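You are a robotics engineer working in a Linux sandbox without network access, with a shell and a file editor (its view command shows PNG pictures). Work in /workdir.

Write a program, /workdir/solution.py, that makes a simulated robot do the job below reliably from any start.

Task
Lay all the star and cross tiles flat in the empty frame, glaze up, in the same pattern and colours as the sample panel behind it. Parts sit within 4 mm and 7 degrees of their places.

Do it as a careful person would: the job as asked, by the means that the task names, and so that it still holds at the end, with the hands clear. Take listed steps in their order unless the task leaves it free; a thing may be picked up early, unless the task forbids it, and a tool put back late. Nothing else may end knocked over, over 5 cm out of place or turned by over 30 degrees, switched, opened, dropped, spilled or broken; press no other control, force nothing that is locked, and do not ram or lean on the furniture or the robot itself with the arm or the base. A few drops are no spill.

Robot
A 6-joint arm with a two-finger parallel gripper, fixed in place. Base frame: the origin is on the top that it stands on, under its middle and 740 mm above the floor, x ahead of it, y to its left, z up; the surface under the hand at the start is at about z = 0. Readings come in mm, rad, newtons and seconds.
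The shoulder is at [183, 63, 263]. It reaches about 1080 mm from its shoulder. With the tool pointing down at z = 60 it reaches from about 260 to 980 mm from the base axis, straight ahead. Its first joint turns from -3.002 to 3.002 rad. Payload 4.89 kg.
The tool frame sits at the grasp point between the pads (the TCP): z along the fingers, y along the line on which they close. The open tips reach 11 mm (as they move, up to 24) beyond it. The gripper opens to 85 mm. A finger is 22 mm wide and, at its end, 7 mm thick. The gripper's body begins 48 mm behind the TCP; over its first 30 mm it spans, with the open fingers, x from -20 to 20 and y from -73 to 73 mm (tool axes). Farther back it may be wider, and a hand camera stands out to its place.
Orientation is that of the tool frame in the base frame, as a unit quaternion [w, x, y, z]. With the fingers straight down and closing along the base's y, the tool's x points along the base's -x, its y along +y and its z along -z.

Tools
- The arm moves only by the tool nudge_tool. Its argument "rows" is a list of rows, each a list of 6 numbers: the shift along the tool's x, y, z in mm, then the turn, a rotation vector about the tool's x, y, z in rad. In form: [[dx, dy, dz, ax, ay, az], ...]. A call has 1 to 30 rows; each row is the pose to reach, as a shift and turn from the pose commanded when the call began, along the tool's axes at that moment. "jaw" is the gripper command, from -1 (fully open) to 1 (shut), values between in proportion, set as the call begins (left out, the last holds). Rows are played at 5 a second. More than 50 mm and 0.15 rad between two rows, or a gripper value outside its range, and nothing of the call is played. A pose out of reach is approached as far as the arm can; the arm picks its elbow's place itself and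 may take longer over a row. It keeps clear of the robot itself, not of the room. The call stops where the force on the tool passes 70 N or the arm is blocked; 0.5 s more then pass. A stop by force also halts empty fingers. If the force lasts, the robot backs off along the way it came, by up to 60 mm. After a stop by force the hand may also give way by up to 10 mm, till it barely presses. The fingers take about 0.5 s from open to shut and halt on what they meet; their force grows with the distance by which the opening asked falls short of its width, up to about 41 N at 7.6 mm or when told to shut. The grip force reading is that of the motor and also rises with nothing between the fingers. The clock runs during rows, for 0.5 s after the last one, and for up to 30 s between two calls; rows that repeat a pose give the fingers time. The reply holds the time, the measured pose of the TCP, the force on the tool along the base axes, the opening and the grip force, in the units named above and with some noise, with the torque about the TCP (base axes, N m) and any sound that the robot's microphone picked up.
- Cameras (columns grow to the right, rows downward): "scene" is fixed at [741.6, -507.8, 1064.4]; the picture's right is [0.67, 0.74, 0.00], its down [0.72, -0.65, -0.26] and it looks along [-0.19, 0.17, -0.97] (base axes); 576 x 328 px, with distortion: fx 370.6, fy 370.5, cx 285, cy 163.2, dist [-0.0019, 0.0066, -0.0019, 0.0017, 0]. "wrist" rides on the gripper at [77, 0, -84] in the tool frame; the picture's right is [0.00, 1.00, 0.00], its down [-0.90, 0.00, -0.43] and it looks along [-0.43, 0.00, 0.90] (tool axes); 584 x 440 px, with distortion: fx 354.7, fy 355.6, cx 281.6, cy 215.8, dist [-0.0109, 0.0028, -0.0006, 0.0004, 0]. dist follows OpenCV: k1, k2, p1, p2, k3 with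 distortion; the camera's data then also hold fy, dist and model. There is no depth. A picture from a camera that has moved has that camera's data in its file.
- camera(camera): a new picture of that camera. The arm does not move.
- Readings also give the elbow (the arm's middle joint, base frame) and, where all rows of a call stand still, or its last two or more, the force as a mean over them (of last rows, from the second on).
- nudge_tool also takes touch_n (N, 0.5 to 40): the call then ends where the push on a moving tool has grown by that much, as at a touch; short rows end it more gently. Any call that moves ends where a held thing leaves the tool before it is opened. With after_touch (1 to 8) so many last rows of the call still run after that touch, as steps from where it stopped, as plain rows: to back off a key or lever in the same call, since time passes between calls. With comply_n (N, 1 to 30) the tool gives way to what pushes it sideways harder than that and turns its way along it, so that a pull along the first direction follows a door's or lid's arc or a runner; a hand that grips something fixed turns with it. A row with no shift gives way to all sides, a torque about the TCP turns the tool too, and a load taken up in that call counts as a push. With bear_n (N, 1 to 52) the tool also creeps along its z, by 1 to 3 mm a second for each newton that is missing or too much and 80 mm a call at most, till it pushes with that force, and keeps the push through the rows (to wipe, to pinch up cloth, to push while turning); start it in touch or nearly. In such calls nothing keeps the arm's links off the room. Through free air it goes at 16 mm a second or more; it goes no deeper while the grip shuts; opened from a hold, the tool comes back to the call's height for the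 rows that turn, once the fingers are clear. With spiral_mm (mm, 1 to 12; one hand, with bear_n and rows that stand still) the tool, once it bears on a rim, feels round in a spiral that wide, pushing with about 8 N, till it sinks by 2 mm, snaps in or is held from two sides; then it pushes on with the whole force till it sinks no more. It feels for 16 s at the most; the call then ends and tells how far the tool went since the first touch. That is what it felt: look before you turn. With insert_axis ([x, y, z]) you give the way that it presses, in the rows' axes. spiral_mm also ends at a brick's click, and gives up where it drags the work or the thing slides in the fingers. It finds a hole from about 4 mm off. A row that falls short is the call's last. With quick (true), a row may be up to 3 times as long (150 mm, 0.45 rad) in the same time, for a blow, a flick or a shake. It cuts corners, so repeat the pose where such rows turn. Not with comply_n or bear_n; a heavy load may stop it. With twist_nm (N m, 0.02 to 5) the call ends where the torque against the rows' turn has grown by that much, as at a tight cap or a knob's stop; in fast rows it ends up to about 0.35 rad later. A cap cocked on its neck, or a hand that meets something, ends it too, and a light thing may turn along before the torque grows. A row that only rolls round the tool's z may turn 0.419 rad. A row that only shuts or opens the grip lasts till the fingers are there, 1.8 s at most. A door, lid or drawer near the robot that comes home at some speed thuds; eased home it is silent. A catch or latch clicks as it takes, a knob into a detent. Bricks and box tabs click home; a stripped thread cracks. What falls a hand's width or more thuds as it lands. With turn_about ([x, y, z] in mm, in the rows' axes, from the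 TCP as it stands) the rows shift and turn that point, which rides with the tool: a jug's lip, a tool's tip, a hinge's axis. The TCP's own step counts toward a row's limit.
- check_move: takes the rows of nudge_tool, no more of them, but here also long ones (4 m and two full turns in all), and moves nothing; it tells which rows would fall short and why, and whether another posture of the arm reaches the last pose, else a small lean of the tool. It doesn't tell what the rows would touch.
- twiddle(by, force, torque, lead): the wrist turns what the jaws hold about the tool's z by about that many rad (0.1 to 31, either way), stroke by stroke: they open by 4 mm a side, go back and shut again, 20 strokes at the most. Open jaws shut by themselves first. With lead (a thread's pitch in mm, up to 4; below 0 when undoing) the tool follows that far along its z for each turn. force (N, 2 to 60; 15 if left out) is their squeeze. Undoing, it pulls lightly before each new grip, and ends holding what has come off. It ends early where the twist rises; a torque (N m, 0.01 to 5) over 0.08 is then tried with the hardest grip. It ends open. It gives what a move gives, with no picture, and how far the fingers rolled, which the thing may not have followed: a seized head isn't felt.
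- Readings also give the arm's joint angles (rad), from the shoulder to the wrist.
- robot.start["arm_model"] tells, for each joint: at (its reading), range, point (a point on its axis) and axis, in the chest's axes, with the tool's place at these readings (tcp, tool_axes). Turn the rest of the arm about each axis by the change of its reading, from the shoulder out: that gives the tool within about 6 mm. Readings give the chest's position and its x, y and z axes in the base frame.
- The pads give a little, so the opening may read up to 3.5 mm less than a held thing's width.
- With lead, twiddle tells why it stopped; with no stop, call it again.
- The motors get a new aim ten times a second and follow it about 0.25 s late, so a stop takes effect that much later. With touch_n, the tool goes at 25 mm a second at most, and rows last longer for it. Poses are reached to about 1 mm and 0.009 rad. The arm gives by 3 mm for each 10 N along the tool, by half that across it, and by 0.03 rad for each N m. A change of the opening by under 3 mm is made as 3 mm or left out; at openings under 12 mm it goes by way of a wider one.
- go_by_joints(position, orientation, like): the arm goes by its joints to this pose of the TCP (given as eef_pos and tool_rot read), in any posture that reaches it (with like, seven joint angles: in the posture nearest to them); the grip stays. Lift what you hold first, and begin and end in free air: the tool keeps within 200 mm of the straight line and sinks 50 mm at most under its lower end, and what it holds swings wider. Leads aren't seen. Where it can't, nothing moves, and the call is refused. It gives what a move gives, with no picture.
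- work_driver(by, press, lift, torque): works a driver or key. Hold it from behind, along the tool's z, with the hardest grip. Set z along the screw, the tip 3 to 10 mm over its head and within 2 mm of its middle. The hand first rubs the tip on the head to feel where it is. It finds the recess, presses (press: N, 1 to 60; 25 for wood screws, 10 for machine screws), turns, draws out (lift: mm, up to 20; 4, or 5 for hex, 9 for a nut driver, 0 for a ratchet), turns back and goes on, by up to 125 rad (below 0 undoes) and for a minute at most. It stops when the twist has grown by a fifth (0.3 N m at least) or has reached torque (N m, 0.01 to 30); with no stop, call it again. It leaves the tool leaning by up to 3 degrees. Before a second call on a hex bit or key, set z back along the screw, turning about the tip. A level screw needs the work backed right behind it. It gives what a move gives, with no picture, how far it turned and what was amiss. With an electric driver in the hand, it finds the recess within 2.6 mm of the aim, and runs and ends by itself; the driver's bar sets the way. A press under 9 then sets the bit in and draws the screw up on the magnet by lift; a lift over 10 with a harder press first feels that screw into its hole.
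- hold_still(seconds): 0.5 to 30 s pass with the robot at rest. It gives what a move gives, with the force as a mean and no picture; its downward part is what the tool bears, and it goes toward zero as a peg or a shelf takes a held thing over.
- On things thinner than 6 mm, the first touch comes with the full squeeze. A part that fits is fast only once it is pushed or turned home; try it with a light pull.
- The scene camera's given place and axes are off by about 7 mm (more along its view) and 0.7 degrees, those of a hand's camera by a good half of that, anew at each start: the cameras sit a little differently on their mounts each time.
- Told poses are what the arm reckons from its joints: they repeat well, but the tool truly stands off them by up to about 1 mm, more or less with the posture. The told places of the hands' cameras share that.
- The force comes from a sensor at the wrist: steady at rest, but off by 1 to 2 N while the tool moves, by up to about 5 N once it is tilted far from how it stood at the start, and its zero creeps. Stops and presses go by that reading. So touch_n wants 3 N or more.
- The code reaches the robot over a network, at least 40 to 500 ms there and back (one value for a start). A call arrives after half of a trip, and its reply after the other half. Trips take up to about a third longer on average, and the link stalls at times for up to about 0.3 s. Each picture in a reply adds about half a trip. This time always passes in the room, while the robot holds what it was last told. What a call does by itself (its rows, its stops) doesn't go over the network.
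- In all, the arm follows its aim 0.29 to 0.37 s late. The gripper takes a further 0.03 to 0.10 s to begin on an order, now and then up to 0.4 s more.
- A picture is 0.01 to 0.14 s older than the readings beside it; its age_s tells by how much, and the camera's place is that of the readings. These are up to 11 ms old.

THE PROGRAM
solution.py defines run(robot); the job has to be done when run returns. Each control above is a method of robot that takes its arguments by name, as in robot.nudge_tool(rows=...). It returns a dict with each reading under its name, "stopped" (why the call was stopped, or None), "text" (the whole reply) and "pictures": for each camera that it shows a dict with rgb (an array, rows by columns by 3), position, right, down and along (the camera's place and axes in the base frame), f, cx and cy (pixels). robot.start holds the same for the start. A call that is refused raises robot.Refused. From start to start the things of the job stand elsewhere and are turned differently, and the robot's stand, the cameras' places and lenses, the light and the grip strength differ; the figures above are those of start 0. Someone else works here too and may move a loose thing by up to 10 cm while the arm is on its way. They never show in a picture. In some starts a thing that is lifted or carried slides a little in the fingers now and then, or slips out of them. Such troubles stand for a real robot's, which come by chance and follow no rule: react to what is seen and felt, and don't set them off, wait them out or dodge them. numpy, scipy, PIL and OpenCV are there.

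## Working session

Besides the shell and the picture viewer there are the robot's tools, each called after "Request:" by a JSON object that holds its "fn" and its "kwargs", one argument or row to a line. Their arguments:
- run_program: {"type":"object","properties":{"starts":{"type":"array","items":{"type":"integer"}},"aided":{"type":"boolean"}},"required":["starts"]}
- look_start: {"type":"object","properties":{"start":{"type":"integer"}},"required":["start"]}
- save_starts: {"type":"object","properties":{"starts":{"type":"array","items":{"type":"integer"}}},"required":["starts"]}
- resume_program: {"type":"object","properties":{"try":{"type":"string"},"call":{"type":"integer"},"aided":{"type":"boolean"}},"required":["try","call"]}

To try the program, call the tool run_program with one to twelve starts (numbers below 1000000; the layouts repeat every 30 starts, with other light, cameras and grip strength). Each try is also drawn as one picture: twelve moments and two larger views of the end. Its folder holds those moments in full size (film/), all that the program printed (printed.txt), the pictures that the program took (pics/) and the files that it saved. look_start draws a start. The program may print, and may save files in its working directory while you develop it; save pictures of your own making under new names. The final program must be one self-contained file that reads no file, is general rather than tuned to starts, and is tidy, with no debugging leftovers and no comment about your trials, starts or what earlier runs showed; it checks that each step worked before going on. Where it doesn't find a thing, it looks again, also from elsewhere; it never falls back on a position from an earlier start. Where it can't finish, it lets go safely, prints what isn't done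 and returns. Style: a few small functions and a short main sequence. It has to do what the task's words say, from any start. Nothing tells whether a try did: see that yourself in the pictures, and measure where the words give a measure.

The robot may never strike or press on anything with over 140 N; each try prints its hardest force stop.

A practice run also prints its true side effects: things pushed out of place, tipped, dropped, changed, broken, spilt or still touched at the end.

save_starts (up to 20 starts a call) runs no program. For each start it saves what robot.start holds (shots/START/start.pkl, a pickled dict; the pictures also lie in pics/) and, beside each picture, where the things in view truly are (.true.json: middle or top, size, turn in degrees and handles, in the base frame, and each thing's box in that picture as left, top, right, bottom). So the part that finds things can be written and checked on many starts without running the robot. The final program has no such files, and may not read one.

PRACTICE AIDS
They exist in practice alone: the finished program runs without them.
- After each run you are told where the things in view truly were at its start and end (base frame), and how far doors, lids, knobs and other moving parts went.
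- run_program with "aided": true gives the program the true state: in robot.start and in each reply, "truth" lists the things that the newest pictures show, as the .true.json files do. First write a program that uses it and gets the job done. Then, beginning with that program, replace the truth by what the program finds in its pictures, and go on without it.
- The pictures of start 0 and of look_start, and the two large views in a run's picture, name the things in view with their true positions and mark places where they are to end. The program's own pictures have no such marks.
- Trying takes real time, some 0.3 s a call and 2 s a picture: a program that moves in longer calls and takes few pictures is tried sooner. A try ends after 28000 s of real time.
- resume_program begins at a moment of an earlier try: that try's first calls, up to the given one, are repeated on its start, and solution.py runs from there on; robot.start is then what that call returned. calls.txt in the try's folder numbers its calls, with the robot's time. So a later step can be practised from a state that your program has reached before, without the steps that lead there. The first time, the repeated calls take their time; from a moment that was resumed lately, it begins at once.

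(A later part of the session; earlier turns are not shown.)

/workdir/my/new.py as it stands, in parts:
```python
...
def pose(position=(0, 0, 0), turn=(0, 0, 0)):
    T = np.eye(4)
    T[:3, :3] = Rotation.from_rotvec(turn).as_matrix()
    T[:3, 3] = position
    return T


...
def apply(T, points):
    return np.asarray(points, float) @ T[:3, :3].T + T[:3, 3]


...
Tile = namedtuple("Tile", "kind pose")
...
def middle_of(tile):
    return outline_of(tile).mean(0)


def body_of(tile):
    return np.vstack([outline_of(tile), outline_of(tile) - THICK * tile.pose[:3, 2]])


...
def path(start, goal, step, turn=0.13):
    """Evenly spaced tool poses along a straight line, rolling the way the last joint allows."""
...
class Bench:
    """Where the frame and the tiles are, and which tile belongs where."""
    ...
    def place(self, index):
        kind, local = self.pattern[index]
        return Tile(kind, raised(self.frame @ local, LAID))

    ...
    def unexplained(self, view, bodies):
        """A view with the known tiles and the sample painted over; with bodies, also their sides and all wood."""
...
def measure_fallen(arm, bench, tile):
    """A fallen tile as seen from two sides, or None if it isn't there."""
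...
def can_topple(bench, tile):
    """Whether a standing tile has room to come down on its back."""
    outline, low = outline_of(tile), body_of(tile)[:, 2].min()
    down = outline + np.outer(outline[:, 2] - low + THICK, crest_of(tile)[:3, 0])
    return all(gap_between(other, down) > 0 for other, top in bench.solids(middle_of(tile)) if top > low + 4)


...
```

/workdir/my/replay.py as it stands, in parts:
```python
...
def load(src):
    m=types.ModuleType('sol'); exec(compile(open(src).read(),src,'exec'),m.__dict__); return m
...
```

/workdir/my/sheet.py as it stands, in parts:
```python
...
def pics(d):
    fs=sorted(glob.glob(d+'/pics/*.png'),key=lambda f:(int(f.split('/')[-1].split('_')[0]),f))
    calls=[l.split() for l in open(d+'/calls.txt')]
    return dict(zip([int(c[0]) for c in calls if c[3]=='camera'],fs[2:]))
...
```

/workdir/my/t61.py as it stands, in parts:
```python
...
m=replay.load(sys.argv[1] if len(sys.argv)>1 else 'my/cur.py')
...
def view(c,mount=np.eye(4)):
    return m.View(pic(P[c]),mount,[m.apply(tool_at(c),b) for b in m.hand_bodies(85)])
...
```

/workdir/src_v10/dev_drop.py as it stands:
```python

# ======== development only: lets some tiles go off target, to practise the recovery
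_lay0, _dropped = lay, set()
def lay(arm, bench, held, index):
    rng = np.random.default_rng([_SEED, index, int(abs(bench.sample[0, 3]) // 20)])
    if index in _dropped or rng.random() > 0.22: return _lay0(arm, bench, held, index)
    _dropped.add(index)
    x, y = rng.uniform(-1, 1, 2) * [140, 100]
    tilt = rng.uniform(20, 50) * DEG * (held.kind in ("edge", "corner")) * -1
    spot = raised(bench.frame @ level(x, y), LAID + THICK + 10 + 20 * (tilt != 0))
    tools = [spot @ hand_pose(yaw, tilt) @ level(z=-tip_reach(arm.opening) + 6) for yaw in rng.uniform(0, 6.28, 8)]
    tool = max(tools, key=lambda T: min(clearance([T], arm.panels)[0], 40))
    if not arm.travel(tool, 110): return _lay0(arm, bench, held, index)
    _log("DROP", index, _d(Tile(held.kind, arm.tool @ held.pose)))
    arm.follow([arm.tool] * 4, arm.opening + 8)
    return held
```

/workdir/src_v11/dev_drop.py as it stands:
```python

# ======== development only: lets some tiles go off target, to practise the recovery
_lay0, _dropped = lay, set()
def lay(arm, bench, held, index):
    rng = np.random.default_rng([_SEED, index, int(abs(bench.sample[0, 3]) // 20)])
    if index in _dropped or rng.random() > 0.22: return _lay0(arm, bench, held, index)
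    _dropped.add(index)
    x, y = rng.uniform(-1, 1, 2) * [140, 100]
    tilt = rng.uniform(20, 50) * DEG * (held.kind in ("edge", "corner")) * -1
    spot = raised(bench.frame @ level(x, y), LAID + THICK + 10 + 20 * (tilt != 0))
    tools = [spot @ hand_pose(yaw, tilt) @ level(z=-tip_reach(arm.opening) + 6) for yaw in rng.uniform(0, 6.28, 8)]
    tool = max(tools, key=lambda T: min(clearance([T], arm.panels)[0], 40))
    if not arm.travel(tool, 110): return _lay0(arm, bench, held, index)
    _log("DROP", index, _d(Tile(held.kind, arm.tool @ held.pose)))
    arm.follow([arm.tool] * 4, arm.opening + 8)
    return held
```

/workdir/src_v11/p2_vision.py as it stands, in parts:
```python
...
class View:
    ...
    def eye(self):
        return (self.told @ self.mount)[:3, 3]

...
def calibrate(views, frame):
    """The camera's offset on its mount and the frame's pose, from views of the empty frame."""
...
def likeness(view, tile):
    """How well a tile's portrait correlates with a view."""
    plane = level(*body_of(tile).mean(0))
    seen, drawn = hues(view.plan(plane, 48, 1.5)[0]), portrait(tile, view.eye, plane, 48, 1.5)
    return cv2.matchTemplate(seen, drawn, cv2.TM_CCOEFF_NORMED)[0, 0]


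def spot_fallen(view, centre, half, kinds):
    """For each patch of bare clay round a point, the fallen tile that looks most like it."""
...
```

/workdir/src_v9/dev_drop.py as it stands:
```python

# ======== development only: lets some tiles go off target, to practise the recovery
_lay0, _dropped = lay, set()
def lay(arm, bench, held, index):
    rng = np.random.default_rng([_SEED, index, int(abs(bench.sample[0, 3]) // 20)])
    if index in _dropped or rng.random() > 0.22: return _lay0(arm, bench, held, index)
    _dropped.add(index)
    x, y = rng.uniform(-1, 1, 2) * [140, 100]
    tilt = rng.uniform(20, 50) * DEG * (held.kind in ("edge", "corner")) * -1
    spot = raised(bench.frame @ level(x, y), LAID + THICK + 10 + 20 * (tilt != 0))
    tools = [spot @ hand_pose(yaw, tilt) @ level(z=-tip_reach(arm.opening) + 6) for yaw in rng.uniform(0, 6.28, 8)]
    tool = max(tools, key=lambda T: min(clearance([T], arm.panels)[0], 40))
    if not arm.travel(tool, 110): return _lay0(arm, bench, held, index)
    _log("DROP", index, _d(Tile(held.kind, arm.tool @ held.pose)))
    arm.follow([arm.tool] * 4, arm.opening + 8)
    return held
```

View /workdir/my/sheet.png

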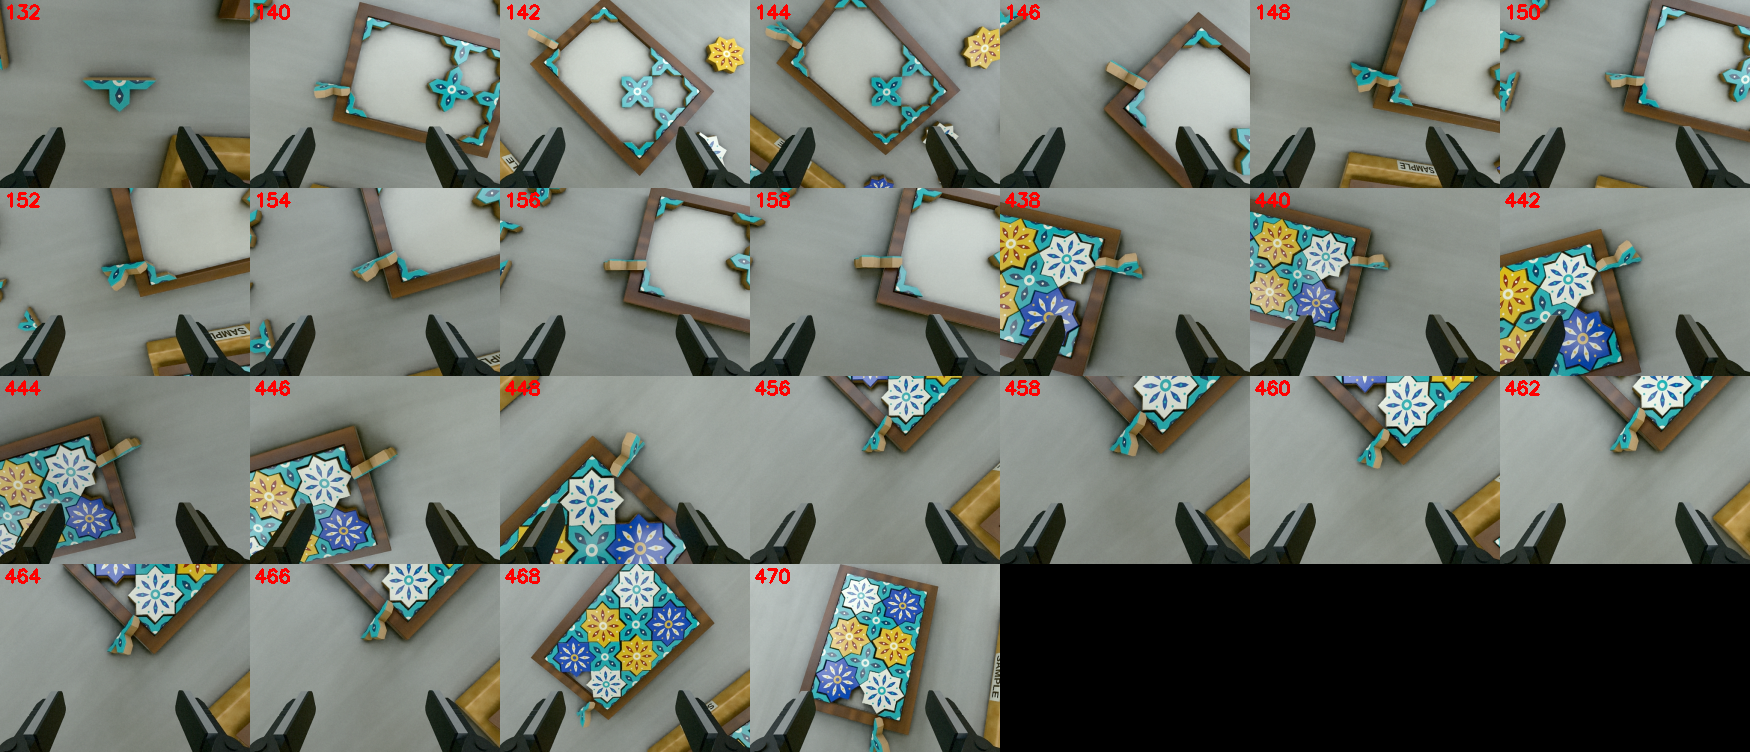

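```bash
cd /workdir && sed -n 248,310p src/p2_vision.py; cat > my/t71.py <<'E'
import sys; sys.path.insert(0,'my')
import t61; from t61 import *
L=pickle.load(open('my/layouts30.pkl','rb')); l=L[1]
t61.P=pics('runs/040_start181'); cs=sorted(t61.P)
mount,frame,q=m.calibrate([view(c) for c in cs[:4]],l['frame'])
def bench(late):
    b=m.Bench(frame); b.sample=l['sample']; b.pattern=[m.Tile(*p) for p in l['pattern']]
    places=[b.place(k) for k in range(18)]
    b.tiles=[t for t in places if m.norm(m.middle_of(t)[:2]-[635,-250])>22 and (late or t.kind=='corner' or t.kind not in m.STARS and m.apply(m.inv(frame),m.middle_of(t))[0]<0)]
    if not late: b.pattern=[m.Tile(t.kind,np.eye(4)) for t in b.tiles]+[m.Tile('edge',np.eye(4))]
    return b
def desc(t): return f"{m.body_of(t).mean(0)} low{m.body_of(t)[:,2].min():.0f} top{m.body_of(t)[:,2].max():.0f} tip{np.degrees(np.arccos(t.pose[2,2].clip(-1,1))):.0f} side{np.degrees(np.arctan2(-t.pose[2,1],-t.pose[2,0])):.0f} n{np.degrees(np.arctan2(t.pose[1,2],t.pose[0,2])):.0f}"
point=np.array([720,-254,20.])
if __name__=='__main__':
    for c in (140,146,148,150,152,154,156,158,438,440,442,444,446,448,456,458,460,462,464,466):
        b=bench(c>400); v=b.unexplained(view(c,mount),True)
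        print(c,[(round(float(m.likeness(v,t)),2),desc(t)) for t in m.spot_fallen(v,point,70,['edge'])][:1])
    for pair in ((152,154),(156,158),(446,448),(458,460),(464,466)):
        b=bench(pair[0]>400); vs=[b.unexplained(view(c,mount),True) for c in pair]
        class A:
            it=iter([view(c,mount) for c in pair])
            def aim(s,*a): return next(s.it)
        rough=next(t for v in vs for t in m.spot_fallen(v,point,70,['edge'])); t0=time.time()
        t=m.measure_fallen(A(),b,rough); print(pair,t and (desc(t),[round(float(m.likeness(v,t)),2) for v in vs],m.can_topple(b,t)),round(time.time()-t0))
E
python3 my/t71.py my/new.py
```

```text
def portrait(tile, eye, plane, half, scale):
    """The hues of a tile on a grey ground, as a plan of a level plane shows them from eye."""
    faces = [(face, GLAZE[tile.kind]) for face in faces_of(tile, 0, 2)] + [(face, CLAY) for face in faces_of(tile, 2)]
    if apply(inv(tile.pose), eye)[2] > 0:
        faces.reverse()
    elif tile.pose[2, 2] < -0.5:
        faces.append((faces_of(tile)[1], LIT_CLAY))
    layers = [(rectangle(2 * half, 2 * half), GREY)]
    for face, colour in faces:
        shadow = eye + (face - eye) * (plane[2, 3] - eye[2]) / (face[:, 2:] - eye[2])
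        layers.append((shadow[:, :2] - plane[:2, 3], colour))
    return hues(drawing(layers, half, scale))


def likeness(view, tile):
    """How well a tile's portrait correlates with a view."""
    plane = level(*body_of(tile).mean(0))
    seen, drawn = hues(view.plan(plane, 48, 1.5)[0]), portrait(tile, view.eye, plane, 48, 1.5)
    return cv2.matchTemplate(seen, drawn, cv2.TM_CCOEFF_NORMED)[0, 0]


def spot_fallen(view, centre, half, kinds):
    """For each patch of bare clay round a point, the fallen tile that looks most like it."""
    ground, square = level(*centre[:2], 20), np.ones((3, 3))
    clay = np.uint8(browns(view.plan(ground, half, 2)[0])[1])
    _, _, patches, middles = cv2.connectedComponentsWithStats(cv2.dilate(cv2.erode(clay, square), square, iterations=2))
    rests = [resting(kind, *way) for kind in kinds for way in [(180, 0)] + [(90, side) for side in SIDES[kind]]]
    for k in [k for k in np.argsort(-patches[:, cv2.CC_STAT_AREA]) if 60 < patches[k, cv2.CC_STAT_AREA] < 2000][:4]:
        plane = ground @ level(*2 * (middles[k] - len(clay) // 2))
        plan, options = hues(view.plan(plane, 74, 2)[0]), []
        for rest, yaw in product(rests, np.arange(0, 360, 15) * DEG):
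            tile = Tile(rest.kind, level(*plane[:2, 3], 5, yaw) @ rest.pose)
            scores = cv2.matchTemplate(plan, portrait(tile, view.eye, plane, 48, 2), cv2.TM_CCOEFF_NORMED)
            _, score, _, at = cv2.minMaxLoc(scores)
            options.append((score, Tile(tile.kind, level(*2 * (np.array(at) - len(scores) // 2)) @ tile.pose)))
        yield max(options, key=lambda option: option[0])[1]


def fit_fallen(views, tile, ground=None):
    """Moves a fallen tile, freely or along a ground, till it looks most like the views.  Returns it and a score."""
    ways = np.eye(6)
    if ground is not None:
        tile, ways = Tile(tile.kind, raised(tile.pose, ground - body_of(tile)[:, 2].min())), ways[[0, 1, 5]]
    centre, x = level(*body_of(tile).mean(0)), np.zeros(len(ways))

    def moved(x):
        return Tile(tile.kind, centre @ pose(x @ ways[:, :3], x @ ways[:, 3:] / 25) @ inv(centre) @ tile.pose)

    def misfit(x):
        return 0.002 * norm(x @ ways[:, 3:5]) - np.mean([likeness(view, moved(x)) for view in views])

    for step in (8, 3):
        options = {"initial_simplex": x + step * np.eye(len(x) + 1, len(x)), "maxfev": 25 * len(x)}
        x = minimize(misfit, x, method="Nelder-Mead", options=options).x
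    return moved(x), -misfit(x) - 0.05 * (ground is None)


def spot_panel(view, guess):
    """The sample panel's pose, found near a guess, or None."""
    plan, _ = view.plan(guess, 260, 3)
    stencils = {yaw: panel_stencil(3, yaw) for yaw in np.arange(-9, 10, 3) * DEG}
    edges = joined([posed_edges(place) for place in CROSS_PLACES])
    for _, offset in matches(plan, stencils, [CONTRAST["cross"]], 3, 0.3):
140 [(0.69, '[ 708.2 -251.4   21.4] low5 top58 tip90 side45 n-120')]
146 [(0.85, '[ 711.  -252.6   21.4] low5 top58 tip90 side45 n-105')]
148 [(0.49, '[ 717.1 -255.9   21.4] low5 top58 tip90 side45 n-135')]
150 [(0.45, '[ 715.  -255.8   21.4] low5 top58 tip90 side45 n-120')]
152 [(0.59, '[ 714.5 -253.6   21.4] low5 top58 tip90 side45 n-135')]
154 [(0.61, '[ 713.6 -255.1   21.4] low5 top58 tip90 side45 n-120')]
156 [(0.78, '[ 716.8 -256.8   21.4] low5 top58 tip90 side45 n-105')]
158 [(0.75, '[ 716.3 -256.9   21.4] low5 top58 tip90 side45 n-105')]
438 [(0.58, '[ 714.8 -255.9   21.4] low5 top58 tip90 side45 n-135')]
440 [(0.52, '[ 712.7 -254.7   21.4] low5 top58 tip90 side45 n-120')]
442 [(0.59, '[ 712.7 -254.8   21.4] low5 top58 tip90 side45 n-135')]
444 [(0.7, '[ 713.7 -245.4   12. ] low5 top19 tip180 side-0 n-30')]
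446 [(0.72, '[ 707.6 -250.2   21.4] low5 top58 tip90 side135 n-135')]
448 [(0.71, '[ 712.4 -253.3   21.4] low5 top58 tip90 side45 n-120')]
456 [(0.43, '[ 718.5 -249.2   21.4] low5 top58 tip90 side45 n-105')]
458 [(0.47, '[ 712.1 -249.    21.4] low5 top58 tip90 side135 n-90')]
460 [(0.44, '[ 711.3 -249.3   21.4] low5 top58 tip90 side45 n-120')]
462 [(0.42, '[ 716.7 -249.1   21.4] low5 top58 tip90 side45 n-105')]
464 [(0.5, '[ 716.4 -247.7   21.4] low5 top58 tip90 side45 n-105')]
466 [(0.42, '[ 717.1 -249.7   21.4] low5 top58 tip90 side45 n-105')]
(152, 154) None 5
(156, 158) ('[ 717.7 -259.1   16.4] low-0 top53 tip90 side45 n-104', [0.78, 0.75], False) 5
(446, 448) None 5
(458, 460) ('[ 714.6 -257.    49.7] low25 top90 tip75 side32 n-135', [0.76, 0.75], True) 5
(464, 466) None 5
```

```bash
cd /workdir && ls && ls my | head -120 && wc -l src/*.py solution.py && cmp solution.py my/solution_final_v11.py && cat build.sh && cat my/t71.py
```

```text
build.sh
my
pics
runs
shots
solution.py
src
src_v1
src_v10
src_v11
src_v2
src_v3
src_v4
src_v5
src_v6
src_v7
src_v8
src_v9
start0
ba.py
ba2.py
ba3.py
cur.py
ed.py
ends.png
exp_body.py
explib.py
lay.py
layouts.pkl
layouts30.pkl
lint.py
m1.png
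m2.png
m3.png
mkresume.py
new.py
o.png
o0.txt
o1.txt
o157.png
o160.png
o4.txt
odd.sh
pics.py
replay.py
s21.png
s9.pkl
scenes0.png
scenes12.png
scenes18.png
scenes6.png
seq.sh
sheet.png
sheet.py
sheet_a.png
solution_final_035.py
solution_final_v10.py
solution_final_v11.py
solution_v2dev.py
t1.py
t10.py
t11.py
t12.py
t13.py
t14.py
t15.py
t16.py
t17.py
t18.py
t19.py
t2.py
t20.py
t21.py
t22.py
t23.py
t24.py
t25.py
t26.py
t27.py
t28.py
t29.py
t3.py
t30.py
t31.py
t32.py
t33.py
t34.py
t35.py
t36.py
t37.py
t38.py
t39.py
t4.py
t40.py
t41.py
t42.py
t43.py
t44.py
t45.py
t46.py
t47.py
t48.py
t49.py
t5.py
t50.py
t51.py
t52.py
t53.py
t54.py
t55.py
t56.py
t57.py
t58.py
t59.py
t6.py
t60.py
t61.pkl
t61.py
t62.out
t62.py
t63.py
t64.py
t65.py
t66.py
t67.py
t68.py
t69.py
t7.py
t70.py
t71.py
t8.py
t9.py
u.py
x.npy
    16 src/dev_drop.py
    32 src/dev_fall.py
    74 src/dev_tail.py
   275 src/p1_things.py
   316 src/p2_vision.py
   259 src/p3_arm.py
   838 src/p4_job.py
  1688 solution.py
  3498 total
#!/bin/bash
cd /workdir/src
cat p1_things.py p2_vision.py p3_arm.py p4_job.py > /workdir/solution.py
[ "$1" = final ] || cat dev_tail.py >> /workdir/solution.py
[ "$1" = drop ] && (echo "_SEED = ${2:-0}"; cat dev_drop.py) >> /workdir/solution.py
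[ "$1" = fall ] && (echo "_CASES = $2"; cat dev_fall.py) >> /workdir/solution.py
true
import sys; sys.path.insert(0,'my')
import t61; from t61 import *
L=pickle.load(open('my/layouts30.pkl','rb')); l=L[1]
t61.P=pics('runs/040_start181'); cs=sorted(t61.P)
mount,frame,q=m.calibrate([view(c) for c in cs[:4]],l['frame'])
def bench(late):
    b=m.Bench(frame); b.sample=l['sample']; b.pattern=[m.Tile(*p) for p in l['pattern']]
    places=[b.place(k) for k in range(18)]
    b.tiles=[t for t in places if m.norm(m.middle_of(t)[:2]-[635,-250])>22 and (late or t.kind=='corner' or t.kind not in m.STARS and m.apply(m.inv(frame),m.middle_of(t))[0]<0)]
    if not late: b.pattern=[m.Tile(t.kind,np.eye(4)) for t in b.tiles]+[m.Tile('edge',np.eye(4))]
    return b
def desc(t): return f"{m.body_of(t).mean(0)} low{m.body_of(t)[:,2].min():.0f} top{m.body_of(t)[:,2].max():.0f} tip{np.degrees(np.arccos(t.pose[2,2].clip(-1,1))):.0f} side{np.degrees(np.arctan2(-t.pose[2,1],-t.pose[2,0])):.0f} n{np.degrees(np.arctan2(t.pose[1,2],t.pose[0,2])):.0f}"
point=np.array([720,-254,20.])
if __name__=='__main__':
    for c in (140,146,148,150,152,154,156,158,438,440,442,444,446,448,456,458,460,462,464,466):
        b=bench(c>400); v=b.unexplained(view(c,mount),True)
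        print(c,[(round(float(m.likeness(v,t)),2),desc(t)) for t in m.spot_fallen(v,point,70,['edge'])][:1])
    for pair in ((152,154),(156,158),(446,448),(458,460),(464,466)):
        b=bench(pair[0]>400); vs=[b.unexplained(view(c,mount),True) for c in pair]
        class A:
            it=iter([view(c,mount) for c in pair])
            def aim(s,*a): return next(s.it)
        rough=next(t for v in vs for t in m.spot_fallen(v,point,70,['edge'])); t0=time.time()
        t=m.measure_fallen(A(),b,rough); print(pair,t and (desc(t),[round(float(m.likeness(v,t)),2) for v in vs],m.can_topple(b,t)),round(time.time()-t0))
```

```bash
cd /workdir && cat src/p1_things.py src/p2_vision.py
```

```text
"""Lay star and cross tiles into a frame, copying the sample panel behind it.

Lengths are in mm, angles in rad, poses are 4x4 matrices in the base frame.
A tile's origin is the middle of its painted rosette, on the glaze.  The frame's
origin is on the table under its middle, with y pointing at the sample.
"""
import time
from collections import Counter, namedtuple
from copy import copy, deepcopy
from functools import lru_cache
from itertools import islice, product, takewhile

import cv2
import numpy as np
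from numpy.linalg import inv, norm
from scipy import fft
from scipy.ndimage import gaussian_filter1d
from scipy.optimize import minimize
from scipy.spatial.transform import Rotation

DEG = np.pi / 180


# ---------------------------------------------------------------- geometry

def pose(position=(0, 0, 0), turn=(0, 0, 0)):
    T = np.eye(4)
    T[:3, :3] = Rotation.from_rotvec(turn).as_matrix()
    T[:3, 3] = position
    return T


def level(x=0.0, y=0.0, z=0.0, yaw=0.0):
    return pose((x, y, z), (0, 0, yaw))


def raised(T, dz):
    return level(z=dz) @ T


def apply(T, points):
    return np.asarray(points, float) @ T[:3, :3].T + T[:3, 3]


def heading(T):
    return np.arctan2(T[1, 0], T[0, 0])


def slope(T):
    return np.arccos(min(1.0, abs(T[2, 2])))


def difference(A, B):
    """Shift and turn that lead from A to B, in the axes of A."""
    D = inv(A) @ B
    return np.r_[D[:3, 3], Rotation.from_matrix(D[:3, :3]).as_rotvec()]


def beneath(T):
    return level(*T[:2, 3], 0, heading(T))


def spread(A, B):
    return norm(A[:2, 3] - B[:2, 3])


def turned(points, angle):
    c, s = np.cos(angle), np.sin(angle)
    return np.asarray(points, float) @ np.array([[c, s], [-s, c]])


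def circle(count):
    return np.vstack([turned([[1, 0]], 2 * np.pi * k / count) for k in range(count)])


def rectangle(half_x, half_y):
    return np.array([[-1, -1], [1, -1], [1, 1], [-1, 1]]) * [half_x, half_y]


def lifted(polygon, z=0.0):
    return np.c_[polygon, np.full(len(polygon), z)]


def distance_outside(polygon, points):
    """Signed distance of points in the plane from a polygon."""
    contour = np.float32(polygon)
    return np.array([-cv2.pointPolygonTest(contour, (float(p[0]), float(p[1])), True) for p in points])


# ---------------------------------------------------------------- the things of the job

PITCH, THICK = 80.0, 14.0                # pattern pitch, tile thickness
TIP, SHOULDER, WAIST = 38.6, 27.9, 10.7  # a cross's arm: length, straight part, half width
FLOOR, RIM = 16.0, 25.0                  # heights of the frame's bed and rim
LAID = FLOOR + THICK
TOLERANCE = (4.0, 7 * DEG)
INSIDE, OUTSIDE = rectangle(120.4, 80.4), rectangle(138.5, 98.5)
FOOT = rectangle(152, 94) + [0, 22]      # the foot of the sample's stand, round the point under the sample
FOOT_TOP = 28.0

STARS = ("blue", "white", "yellow")
CROSSES = ("corner", "edge", "cross")
STAR = circle(16) * np.tile([[TIP], [29.5]], (8, 1))
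ARM = [[SHOULDER, -WAIST], [TIP, 0], [SHOULDER, WAIST], [WAIST, WAIST]]
CROSS = np.vstack([turned(ARM, k * np.pi / 2) for k in range(4)])
OUTLINE = {"cross": CROSS,
           "edge": np.vstack([[[1 - TIP, 1], [TIP - 1, 1]], CROSS[2:9]]),
           "corner": np.vstack([[[1, 1], [TIP - 1, 1]], CROSS[2:5], [[1, TIP - 1]]]),
           **{kind: STAR for kind in STARS}}
SYMMETRY = {"cross": 4, "edge": 1, "corner": 1, **{kind: 8 for kind in STARS}}
SIDES = {"cross": [45], "edge": [-90, 45, 135], "corner": [-90, 180, 45],    # those that it can stand on
         **{kind: [22.5] for kind in STARS}}
BEVEL = 0.8                              # the painted face stands this far above the outline
STAR_PETAL = [[7.8, 0], [18.0, -3.2], [22.85, -2.4], [28.1, 0], [22.85, 2.4], [18.0, 3.2]]
CROSS_PETAL = [[8.7, 0], [18.3, -4.4], [23.0, -3.2], [27.8, 0], [23.0, 3.2], [18.3, 4.4]]

# Colours as multiples of the table's grey.
GREY, CREAM = (1.0, 1.0, 1.0), (1.65, 1.62, 1.5)
CLAY, LIT_CLAY = (0.55, 0.39, 0.14), (1.3, 1.0, 0.7)
WOOD, BED, TEAL = (0.65, 0.32, 0.14), (1.35, 1.35, 1.3), (0.15, 1.15, 1.2)
GLAZE = {"blue": (0.15, 0.3, 1.25), "white": CREAM, "yellow": (1.6, 1.2, 0.12),
         **{kind: TEAL for kind in CROSSES}}
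PETAL = {"blue": CREAM, "white": (0.15, 0.4, 1.05), "yellow": (0.9, 0.2, 0.1),
         **{kind: (0.05, 0.3, 0.55) for kind in CROSSES}}
# Mixes of red, green and blue that fall off sharply across a thing's outline.
WOODEN = (1.0, -0.3, -0.7)
CONTRAST = {"blue": (-0.5, -0.5, 1.0), "white": (0.0, 0.4, 0.6), "yellow": (0.6, 0.4, -0.7),
            **{kind: (-1.0, 0.5, 0.5) for kind in CROSSES}}

Tile = namedtuple("Tile", "kind pose")
Edges = namedtuple("Edges", "points normals mixes")

STAR_PLACES = [level(x * PITCH, y * PITCH) for y in (-0.5, 0.5) for x in (-1, 0, 1)]
CROSS_PLACES = [Tile(kind, level(x * PITCH, y * PITCH, 0, quarter * np.pi / 2)) for kind, x, y, quarter in [
    ("corner", -1.5, -1, 0), ("corner", 1.5, -1, 1), ("corner", 1.5, 1, 2), ("corner", -1.5, 1, 3),
    ("edge", -0.5, -1, 0), ("edge", 0.5, -1, 0), ("edge", 1.5, 0, 1),
    ("edge", 0.5, 1, 2), ("edge", -0.5, 1, 2), ("edge", -1.5, 0, 3),
    ("cross", -0.5, 0, 0), ("cross", 0.5, 0, 0)]]


def petals(kind):
    count, petal = (8, STAR_PETAL) if kind in STARS else (4, CROSS_PETAL)
    return [turned(petal, 2 * np.pi * k / count) for k in range(count)]


def outline_of(tile):
    return apply(tile.pose, lifted(OUTLINE[tile.kind]))


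def middle_of(tile):
    return outline_of(tile).mean(0)


def body_of(tile):
    return np.vstack([outline_of(tile), outline_of(tile) - THICK * tile.pose[:3, 2]])


def faces_of(tile, upper=0.0, lower=THICK):
    """The faces of the slice of a tile between two depths under its glaze."""
    a, b = (outline_of(tile) - depth * tile.pose[:3, 2] for depth in (upper, lower))
    return [a, b, *np.stack([a, np.roll(a, 1, 0), np.roll(b, 1, 0), b], 1)]


def fallen(tile):
    """Whether a tile stands on a side or lies on its face."""
    return tile.pose[2, 2] < 0.5


def footprint(tile):
    """What a tile covers from above, and its height."""
    body = body_of(tile)
    cover = cv2.convexHull(np.float32(body[:, :2]))[:, 0] if fallen(tile) else outline_of(tile)[:, :2]
    return cover, body[:, 2].max()


def resting(kind, tip=0, side=0):
    """A tile on the ground over the origin, tipped by so many degrees toward one of its sides."""
    turn = pose(turn=(0, tip * DEG, 0)) @ level(yaw=-side * DEG)
    body = body_of(Tile(kind, turn))
    return Tile(kind, level(*-body.mean(0)[:2], -body[:, 2].min()) @ turn)


def gap_between(a, b):
    """The narrowest gap between two outlines; below zero where they overlap."""
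    return min(distance_outside(a[:, :2], b).min(), distance_outside(b[:, :2], a).min())


def polygon_edges(polygon, mix, step=2.5, margin=2.0, z=0.0):
    """Points along a polygon's sides with their outward normals."""
    points, normals = [], []
    for a, b in zip(polygon, np.roll(polygon, -1, 0)):
        length = norm(b - a)
        along = (b - a) / length
        for s in np.linspace(margin, length - margin, max(1, round(length / step) - 1)):
            points.append([*(a + s * along), z])
            normals.append([along[1], -along[0], 0])
    return Edges(np.array(points), np.array(normals), np.tile(mix, (len(points), 1)))


def joined(parts):
    return Edges(*(np.vstack(field) for field in zip(*parts)))


def chosen(edges, which):
    return Edges(*(field[which] for field in edges))


@lru_cache(None)
def tile_edges(kind):
    outline = polygon_edges(OUTLINE[kind], CONTRAST[kind])
    if kind in STARS:
        mix = np.sign(sum(PETAL[kind]) - sum(GLAZE[kind])) * np.array([0.3, 0.4, 0.0])
        return joined([outline] + [polygon_edges(p, mix, 3.0, 2.5, BEVEL) for p in petals(kind)])
    radius = norm(outline.points, axis=1)
    on_cream = (radius < 8.5) | ((abs(radius - 18.3) < 2.5) & (abs(outline.points[:, :2]).min(1) < 2))
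    return chosen(outline, ~on_cream)


def posed_edges(tile):
    edges = tile_edges(tile.kind)
    return Edges(apply(tile.pose, edges.points), edges.normals @ tile.pose[:3, :3].T, edges.mixes)


def frame_edges(eye, laid=()):
    """The rim's edges that stand out against what lies beyond them, seen from eye.

    Inner edges next to laid tiles are left out.  All is in the frame's axes.
    """
    outer, inner = (polygon_edges(polygon, WOODEN, 4, 5, RIM) for polygon in (OUTSIDE, INSIDE[::-1]))
    for tile in laid:
        inner = chosen(inner, norm(inner.points - middle_of(tile), axis=1) > 48)
    edges = joined([outer, inner])
    return chosen(edges, ((eye - edges.points) * edges.normals).sum(1) < 0)


def drawing(layers, half, scale, yaw=0.0):
    """A plan of (polygon, colour) layers, half mm to each side, at scale mm a pixel."""
    size, fine = 2 * int(half / scale) + 1, 4
    canvas = np.zeros((size * fine, size * fine, 3), np.float32)
    for polygon, colour in layers:
        corners = turned(polygon, yaw) * fine / scale + (size * fine - 1) / 2
        cv2.fillPoly(canvas, [np.int32(np.round(corners * 16))], colour, shift=4)
    return cv2.resize(canvas, (size, size), interpolation=cv2.INTER_AREA)


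def stencil(outline, layers, ground, border, scale, yaw):
    """How a thing looks from above, and the mask of it and a border round it."""
    half = norm(outline, axis=1).max() + border + scale
    cover = drawing([(outline, GREY)], half, scale, yaw)
    look = cover * drawing(layers, half, scale, yaw) + (1 - cover) * np.float32(ground)
    width = 2 * round(border / scale) + 1
    mask = cv2.dilate(np.uint8(cover[..., 0] > 0.5), cv2.getStructuringElement(cv2.MORPH_ELLIPSE, (width, width)))
    return look, np.float32(mask)


@lru_cache(None)
def tile_stencil(kind, scale, yaw):
    layers = [(rectangle(50, 50), GLAZE[kind]), (7 * circle(16), CREAM), (3.2 * circle(16), GLAZE[kind])]
    layers += [(p, PETAL[kind]) for p in petals(kind)]
    return stencil(OUTLINE[kind], layers, (0.75, 0.7, 0.6), 4, scale, yaw)


@lru_cache(None)
def frame_stencil(scale, yaw, empty):
    look, mask = stencil(OUTSIDE, [(2 * OUTSIDE, WOOD), (INSIDE, BED)], GREY, 15, scale, yaw)
    inside = drawing([(INSIDE, GREY)], len(mask) // 2 * scale, scale, yaw)[..., 0] > 0.5
    return look, mask if empty else mask * ~inside


@lru_cache(None)
def panel_stencil(scale, yaw):
    layers = [(outline_of(place)[:, :2], TEAL) for place in CROSS_PLACES]
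    return stencil(INSIDE, layers, GREY, 15, scale, yaw)


# ---------------------------------------------------------------- seeing

def told_pose(picture):
    axes = np.c_[picture["right"], picture["down"], picture["along"]]
    return pose(picture["position"], Rotation.from_matrix(axes).as_rotvec())


class View:
    """A picture with its camera; mount is the camera's offset from its told pose."""

    def __init__(self, picture, mount=np.eye(4), hand=()):
        self.picture, self.told, self.mount = picture, told_pose(picture), mount
        rgb = np.float32(picture["rgb"])
        self.clear = np.zeros(rgb.shape[:2], np.uint8)
        self.clear[3:-3, 3:-3] = 1
        for part in hand:
            self.hide(part)
        self.rgb = rgb / self.grey(rgb[self.clear > 0][::7])

    @staticmethod
    def grey(colours):
        """The prevailing neutral colour, which is the table's."""
        colours = colours[colours.min(1) > 0.7 * colours.max(1)]
        if len(colours) < 50:
            return np.float32([110, 110, 110])
        return np.maximum(np.median(colours, 0), 10)

    @property
    def eye(self):
        return (self.told @ self.mount)[:3, 3]

    def project(self, points):
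        p = self.picture
        local = apply(inv(self.told @ self.mount), points)
        x, y = (np.clip(local[..., k] / np.maximum(local[..., 2], 1.0), -3, 3) for k in (0, 1))
        k1, k2, p1, p2, k3 = p.get("dist", np.zeros(5))
        r = np.minimum(x * x + y * y, 2.0)
        radial = 1 + r * (k1 + r * (k2 + r * k3))
        u = x * radial + 2 * p1 * x * y + p2 * (r + 2 * x * x)
        v = y * radial + p1 * (r + 2 * y * y) + 2 * p2 * x * y
        return np.stack([p["cx"] + p["f"] * u, p["cy"] + p.get("fy", p["f"]) * v], -1)

    def hide(self, corners):
        """Leave out what a convex body covers."""
        cv2.fillConvexPoly(self.clear, cv2.convexHull(np.int32(np.round(self.project(corners)))), 0)

    def erase(self, faces, where=True):
        """Paints over faces that are accounted for."""
        covered = np.zeros_like(self.clear)
        for face in faces:
            corners = [np.int32(np.round(self.project(face)))]
            cv2.polylines(cv2.fillPoly(covered, corners, 1), corners, True, 1, 3)
        self.rgb[(covered > 0) & where] = GREY

    def sample(self, pixels):
        """Colours at an array of pixel places, and whether they can be seen."""
        pixels = np.float32(pixels)
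        return (cv2.remap(self.rgb, pixels, None, cv2.INTER_LINEAR),
                cv2.remap(self.clear, pixels, None, cv2.INTER_NEAREST) > 0)

    def shows(self, points):
        return self.sample(self.project(points)[None])[1][0]

    def plan(self, plane, half, scale):
        """The picture as seen square-on to a plane, half mm to each side of its origin."""
        steps = np.arange(-2 * int(half / scale) - 1, 2 * int(half / scale) + 1) * scale / 2 + scale / 4
        x, y = np.meshgrid(steps, steps)
        colours, seen = self.sample(self.project(apply(plane, np.dstack([x, y, 0 * x]))))
        colours[~seen] = GREY
        return cv2.resize(colours, None, fx=0.5, fy=0.5, interpolation=cv2.INTER_AREA), seen[::2, ::2]


def matches(plan, stencils, mixes, scale, least):
    """Yields (score, pose in the plan) where a stencil correlates with a plan, best first.

    The stencils go by yaw; both sides are compared in the given mixes of red, green and blue.
    """
    size = (fft.next_fast_len(len(plan) + len(stencils[0][0]) // 2, True),) * 2

    def tints(colours):
        return np.maximum(colours @ np.float32(mixes).T, 0).transpose(2, 0, 1)

    def slide(spectrum, kernel):
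        full = fft.irfft2(spectrum * fft.rfft2(kernel[..., ::-1, ::-1], size), size)
        window = slice(kernel.shape[-1] // 2, kernel.shape[-1] // 2 + len(plan))
        return full[..., window, window]

    image = tints(plan)
    sums = fft.rfft2(np.concatenate([image, (image ** 2).sum(0, keepdims=True)]), size)
    scores = []
    for look, mask in stencils.values():
        look = tints(look)
        look = (look - look[:, mask > 0].mean(1)[:, None, None]) * mask
        energy, local = (look ** 2).sum(), slide(sums, mask)
        variance = local[-1] - (local[:-1] ** 2).sum(0) / mask.sum()
        scores.append(slide(sums[:-1], look).sum(0) / np.sqrt(energy * np.maximum(variance, 0.08 * energy)))
    best, yaws = np.max(scores, 0), np.array(list(stencils))[np.argmax(scores, 0)]
    rows, columns = np.nonzero((best > least) & (best == cv2.dilate(best, np.ones((11, 11)))))
    for row, column in sorted(zip(rows, columns), key=lambda at: -best[at]):
        x, y = (np.array([column, row]) - len(plan) // 2) * scale
        yield best[row, column], level(x, y, 0, yaws[row, column])


def trace(view, edges, T, reach):
    """Looks up to reach mm across a model's edges for the picture's own.

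    Returns the model's edges that were found, their pixels and directions, and how many are in view.
    """
    at = view.project(apply(T, edges.points))
    along = view.project(apply(T, edges.points + np.cross([0, 0, 1], edges.normals))) - at
    outward = view.project(apply(T, edges.points + edges.normals)) - at
    across = along[:, ::-1] * [1, -1] / np.maximum(norm(along, axis=1, keepdims=True), 1e-9)
    across *= np.sign((across * outward).sum(1, keepdims=True))
    width = np.clip(reach * np.median(norm(along, axis=1)), 2.5, 40)
    offsets = np.arange(-width, width + 0.1, 0.25)
    colours, seen = view.sample(at[:, None] + offsets[:, None] * across[:, None])
    fall = -4 * gaussian_filter1d((colours * edges.mixes[:, None]).sum(2), 3, axis=1, order=1, mode="nearest")
    crest = (fall > np.roll(fall, 1, 1)) & (fall >= np.roll(fall, -1, 1)) & seen
    peak = (fall * crest * (1 - 0.4 * abs(offsets) / width))[:, 1:-1].argmax(1) + 1
    before, top, after = (fall[np.arange(len(at)), peak + k] for k in (-1, 0, 1))
    seen = seen[:, len(offsets) // 2 - 8:len(offsets) // 2 + 8].all(1)
    found = seen & crest[np.arange(len(at)), peak] & (top > 0.03)
    offset = offsets[peak] + 0.125 * (before - after) / np.minimum(before - 2 * top + after, -1e-9)
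    pixels = at + offset[:, None] * across
    return chosen(edges, found), pixels[found], across[found], seen.sum()


def misses(view, traced, T, swell=0.0):
    """Pixels by which a model at pose T lies off the edges that were traced."""
    edges, pixels, across, _ = traced
    return ((view.project(apply(T, edges.points + swell * edges.normals)) - pixels) * across).sum(1)


def robust_solve(residuals, sigmas, spread_px, start):
    """Least squares that shrugs off outliers, with a pull of 1 / sigma on each unknown."""
    x = start.copy()
    steps = np.diag(1e-3 * sigmas)
    for _ in range(4):
        r = residuals(x)
        J = np.array([(residuals(x + step) - r) / 1e-3 for step in steps]).T
        weighted = J.T / (1 + (r / spread_px) ** 2) / spread_px ** 2
        x = x - sigmas * np.linalg.solve(weighted @ J + np.eye(len(x)), weighted @ r + x / sigmas)
    return x


# How far a thing may be from where it was expected: shifts, turns, and swell of its outline by blur.
STEADY = np.array([1, 1, 1e-3, 1e-5, 1e-5, 0.001, 0.006])
FLAT = np.array([10, 10, 1e-3, 1e-5, 1e-5, 0.2, 0.06])
FREE = np.array([15, 15, 15, 0.2, 0.2, 0.2, 0.06])


def fit(views, edges_for, T, sigmas, reaches):
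    """Moves a model onto its edges in the views.  Returns the pose and the share of edges that agree."""
    x = np.zeros(7)
    for reach in reaches:
        traces = [trace(view, edges_for(view), T @ pose(x[:3], x[3:6]), reach) for view in views]

        def residuals(x):
            moved = T @ pose(x[:3], x[3:6])
            return np.concatenate([misses(v, t, moved, x[6]) for v, t in zip(views, traces)])

        x = robust_solve(residuals, sigmas, 0.5 * reach, x)
    slack = max(0.8, 0.55 * views[0].picture["f"] / norm(views[0].eye - T[:3, 3]))
    agreement = 1 / (1 + (residuals(x) / slack) ** 4)
    return T @ pose(x[:3], x[3:6]), agreement.sum() / max(sum(t[3] for t in traces), 15)


def fit_tile(views, tile, sigmas, reaches=(5, 3, 2, 1, 1)):
    T, quality = fit(views, lambda view: tile_edges(tile.kind), tile.pose, sigmas, reaches)
    return Tile(tile.kind, T), quality


def fit_frame(view, frame, laid, sigmas, reaches):
    """Fits the frame by its rim or, where little of that shows, by the tiles in it too (given in its axes)."""
    edges = frame_edges(apply(inv(frame), view.eye), laid)
    if view.shows(apply(frame, edges.points)).sum() < 50:
        edges = joined([edges] + [posed_edges(tile) for tile in laid])
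    return fit([view], lambda _: edges, frame, sigmas, reaches)


def spot_frame(view, centre=(0, 0), half=1000, empty=True):
    """(score, pose) of what looks most like the frame."""
    plan, _ = view.plan(level(*centre[:2], RIM), half, 6)
    stencils = {yaw: frame_stencil(6, yaw, empty) for yaw in np.arange(0, 180, 5) * DEG}
    score, offset = next(matches(plan, stencils, [WOODEN, (0.15, 0.15, 0.15)], 6, 0.2), (0.0, np.eye(4)))
    return score, level(*centre[:2]) @ offset


def spot_tiles(view, centre, half, height, kinds, least):
    """Rough poses of the tiles whose glaze lies at about this height, down to a least score."""
    plane, scale = level(*centre[:2], height), 2
    plan, _ = view.plan(plane, half, scale)
    for kind in kinds:
        stencils = {yaw: tile_stencil(kind, scale, yaw) for yaw in np.arange(0, 360 / SYMMETRY[kind], 9) * DEG}
        mix = CONTRAST["blue" if kind == "white" else kind]
        yield from (Tile(kind, plane @ T) for _, T in islice(matches(plan, stencils, [mix], scale, least), 10))


def calibrate(views, frame):
    """The camera's offset on its mount and the frame's pose, from views of the empty frame."""
    sigmas, x = np.r_[[10.0] * 3, [0.03] * 3, 30, 30, 0.2, 0.3], np.zeros(10)

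    def arrange(x):
        for view in views:
            view.mount = pose(x[:3], x[3:6])
        return frame @ level(x[6], x[7], 0, x[8])

    def residuals(x):
        T = arrange(x)
        return np.concatenate([misses(v, t, T, x[9]) for v, t in zip(views, traces)])

    for reach in (14, 10, 6, 3, 1, 1):
        T = arrange(x)
        traces = [trace(view, frame_edges(apply(inv(T), view.eye)), T, reach) for view in views]
        x = robust_solve(residuals, sigmas, 0.5 * reach, x)
    quality = (abs(residuals(x)) < 0.8).sum() / max(sum(t[3] for t in traces), 100)
    return pose(x[:3], x[3:6]), arrange(x), quality


def glaze_of(view, T):
    """Which colour the star at pose T has."""
    spots = np.vstack([turned([[17, 0], [21, 0]], (k + 0.5) * np.pi / 4) for k in range(8)])
    colours, seen = view.sample(view.project(apply(T, lifted(spots)))[None])
    if seen.sum() < 6:
        return None
    red, _, blue = np.median(colours[seen], 0)
    return "blue" if blue > 1.3 * red else "yellow" if red > 1.4 * blue else "white"


def in_full_view(view, tile, share=0.95):
    edges = tile_edges(tile.kind)
    return view.shows(apply(tile.pose, edges.points + 5 * edges.normals)).mean() >= share


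def hues(colours):
    """Colours without their brightness."""
    return colours / np.maximum(colours.sum(-1, keepdims=True), 0.2)


def browns(colours):
    """Where colours are those of wood, and where those of bare clay."""
    red, green, blue = np.moveaxis(colours, -1, 0)
    yellowness = (green - blue) / np.maximum(red - blue, 0.01)
    wooden = yellowness < np.where(red > 0.9, 0.42, 0.54)
    return wooden & (blue < 0.9 * red), ~wooden & (yellowness < 0.8) & (blue < 0.7 * red)


def portrait(tile, eye, plane, half, scale):
    """The hues of a tile on a grey ground, as a plan of a level plane shows them from eye."""
    faces = [(face, GLAZE[tile.kind]) for face in faces_of(tile, 0, 2)] + [(face, CLAY) for face in faces_of(tile, 2)]
    if apply(inv(tile.pose), eye)[2] > 0:
        faces.reverse()
    elif tile.pose[2, 2] < -0.5:
        faces.append((faces_of(tile)[1], LIT_CLAY))
    layers = [(rectangle(2 * half, 2 * half), GREY)]
    for face, colour in faces:
        shadow = eye + (face - eye) * (plane[2, 3] - eye[2]) / (face[:, 2:] - eye[2])
        layers.append((shadow[:, :2] - plane[:2, 3], colour))
    return hues(drawing(layers, half, scale))


def likeness(view, tile):
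    """How well a tile's portrait correlates with a view."""
    plane = level(*body_of(tile).mean(0))
    seen, drawn = hues(view.plan(plane, 48, 1.5)[0]), portrait(tile, view.eye, plane, 48, 1.5)
    return cv2.matchTemplate(seen, drawn, cv2.TM_CCOEFF_NORMED)[0, 0]


def spot_fallen(view, centre, half, kinds):
    """For each patch of bare clay round a point, the fallen tile that looks most like it."""
    ground, square = level(*centre[:2], 20), np.ones((3, 3))
    clay = np.uint8(browns(view.plan(ground, half, 2)[0])[1])
    _, _, patches, middles = cv2.connectedComponentsWithStats(cv2.dilate(cv2.erode(clay, square), square, iterations=2))
    rests = [resting(kind, *way) for kind in kinds for way in [(180, 0)] + [(90, side) for side in SIDES[kind]]]
    for k in [k for k in np.argsort(-patches[:, cv2.CC_STAT_AREA]) if 60 < patches[k, cv2.CC_STAT_AREA] < 2000][:4]:
        plane = ground @ level(*2 * (middles[k] - len(clay) // 2))
        plan, options = hues(view.plan(plane, 74, 2)[0]), []
        for rest, yaw in product(rests, np.arange(0, 360, 15) * DEG):
            tile = Tile(rest.kind, level(*plane[:2, 3], 5, yaw) @ rest.pose)
            scores = cv2.matchTemplate(plan, portrait(tile, view.eye, plane, 48, 2), cv2.TM_CCOEFF_NORMED)
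            _, score, _, at = cv2.minMaxLoc(scores)
            options.append((score, Tile(tile.kind, level(*2 * (np.array(at) - len(scores) // 2)) @ tile.pose)))
        yield max(options, key=lambda option: option[0])[1]


def fit_fallen(views, tile, ground=None):
    """Moves a fallen tile, freely or along a ground, till it looks most like the views.  Returns it and a score."""
    ways = np.eye(6)
    if ground is not None:
        tile, ways = Tile(tile.kind, raised(tile.pose, ground - body_of(tile)[:, 2].min())), ways[[0, 1, 5]]
    centre, x = level(*body_of(tile).mean(0)), np.zeros(len(ways))

    def moved(x):
        return Tile(tile.kind, centre @ pose(x @ ways[:, :3], x @ ways[:, 3:] / 25) @ inv(centre) @ tile.pose)

    def misfit(x):
        return 0.002 * norm(x @ ways[:, 3:5]) - np.mean([likeness(view, moved(x)) for view in views])

    for step in (8, 3):
        options = {"initial_simplex": x + step * np.eye(len(x) + 1, len(x)), "maxfev": 25 * len(x)}
        x = minimize(misfit, x, method="Nelder-Mead", options=options).x
    return moved(x), -misfit(x) - 0.05 * (ground is None)


def spot_panel(view, guess):
    """The sample panel's pose, found near a guess, or None."""
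    plan, _ = view.plan(guess, 260, 3)
    stencils = {yaw: panel_stencil(3, yaw) for yaw in np.arange(-9, 10, 3) * DEG}
    edges = joined([posed_edges(place) for place in CROSS_PLACES])
    for _, offset in matches(plan, stencils, [CONTRAST["cross"]], 3, 0.3):
        panel, quality = fit([view], lambda _: edges, guess @ offset, 3 * FREE, (9, 7, 5, 3, 2, 1, 1))
        if quality > 0.6:
            return panel
    return None
```

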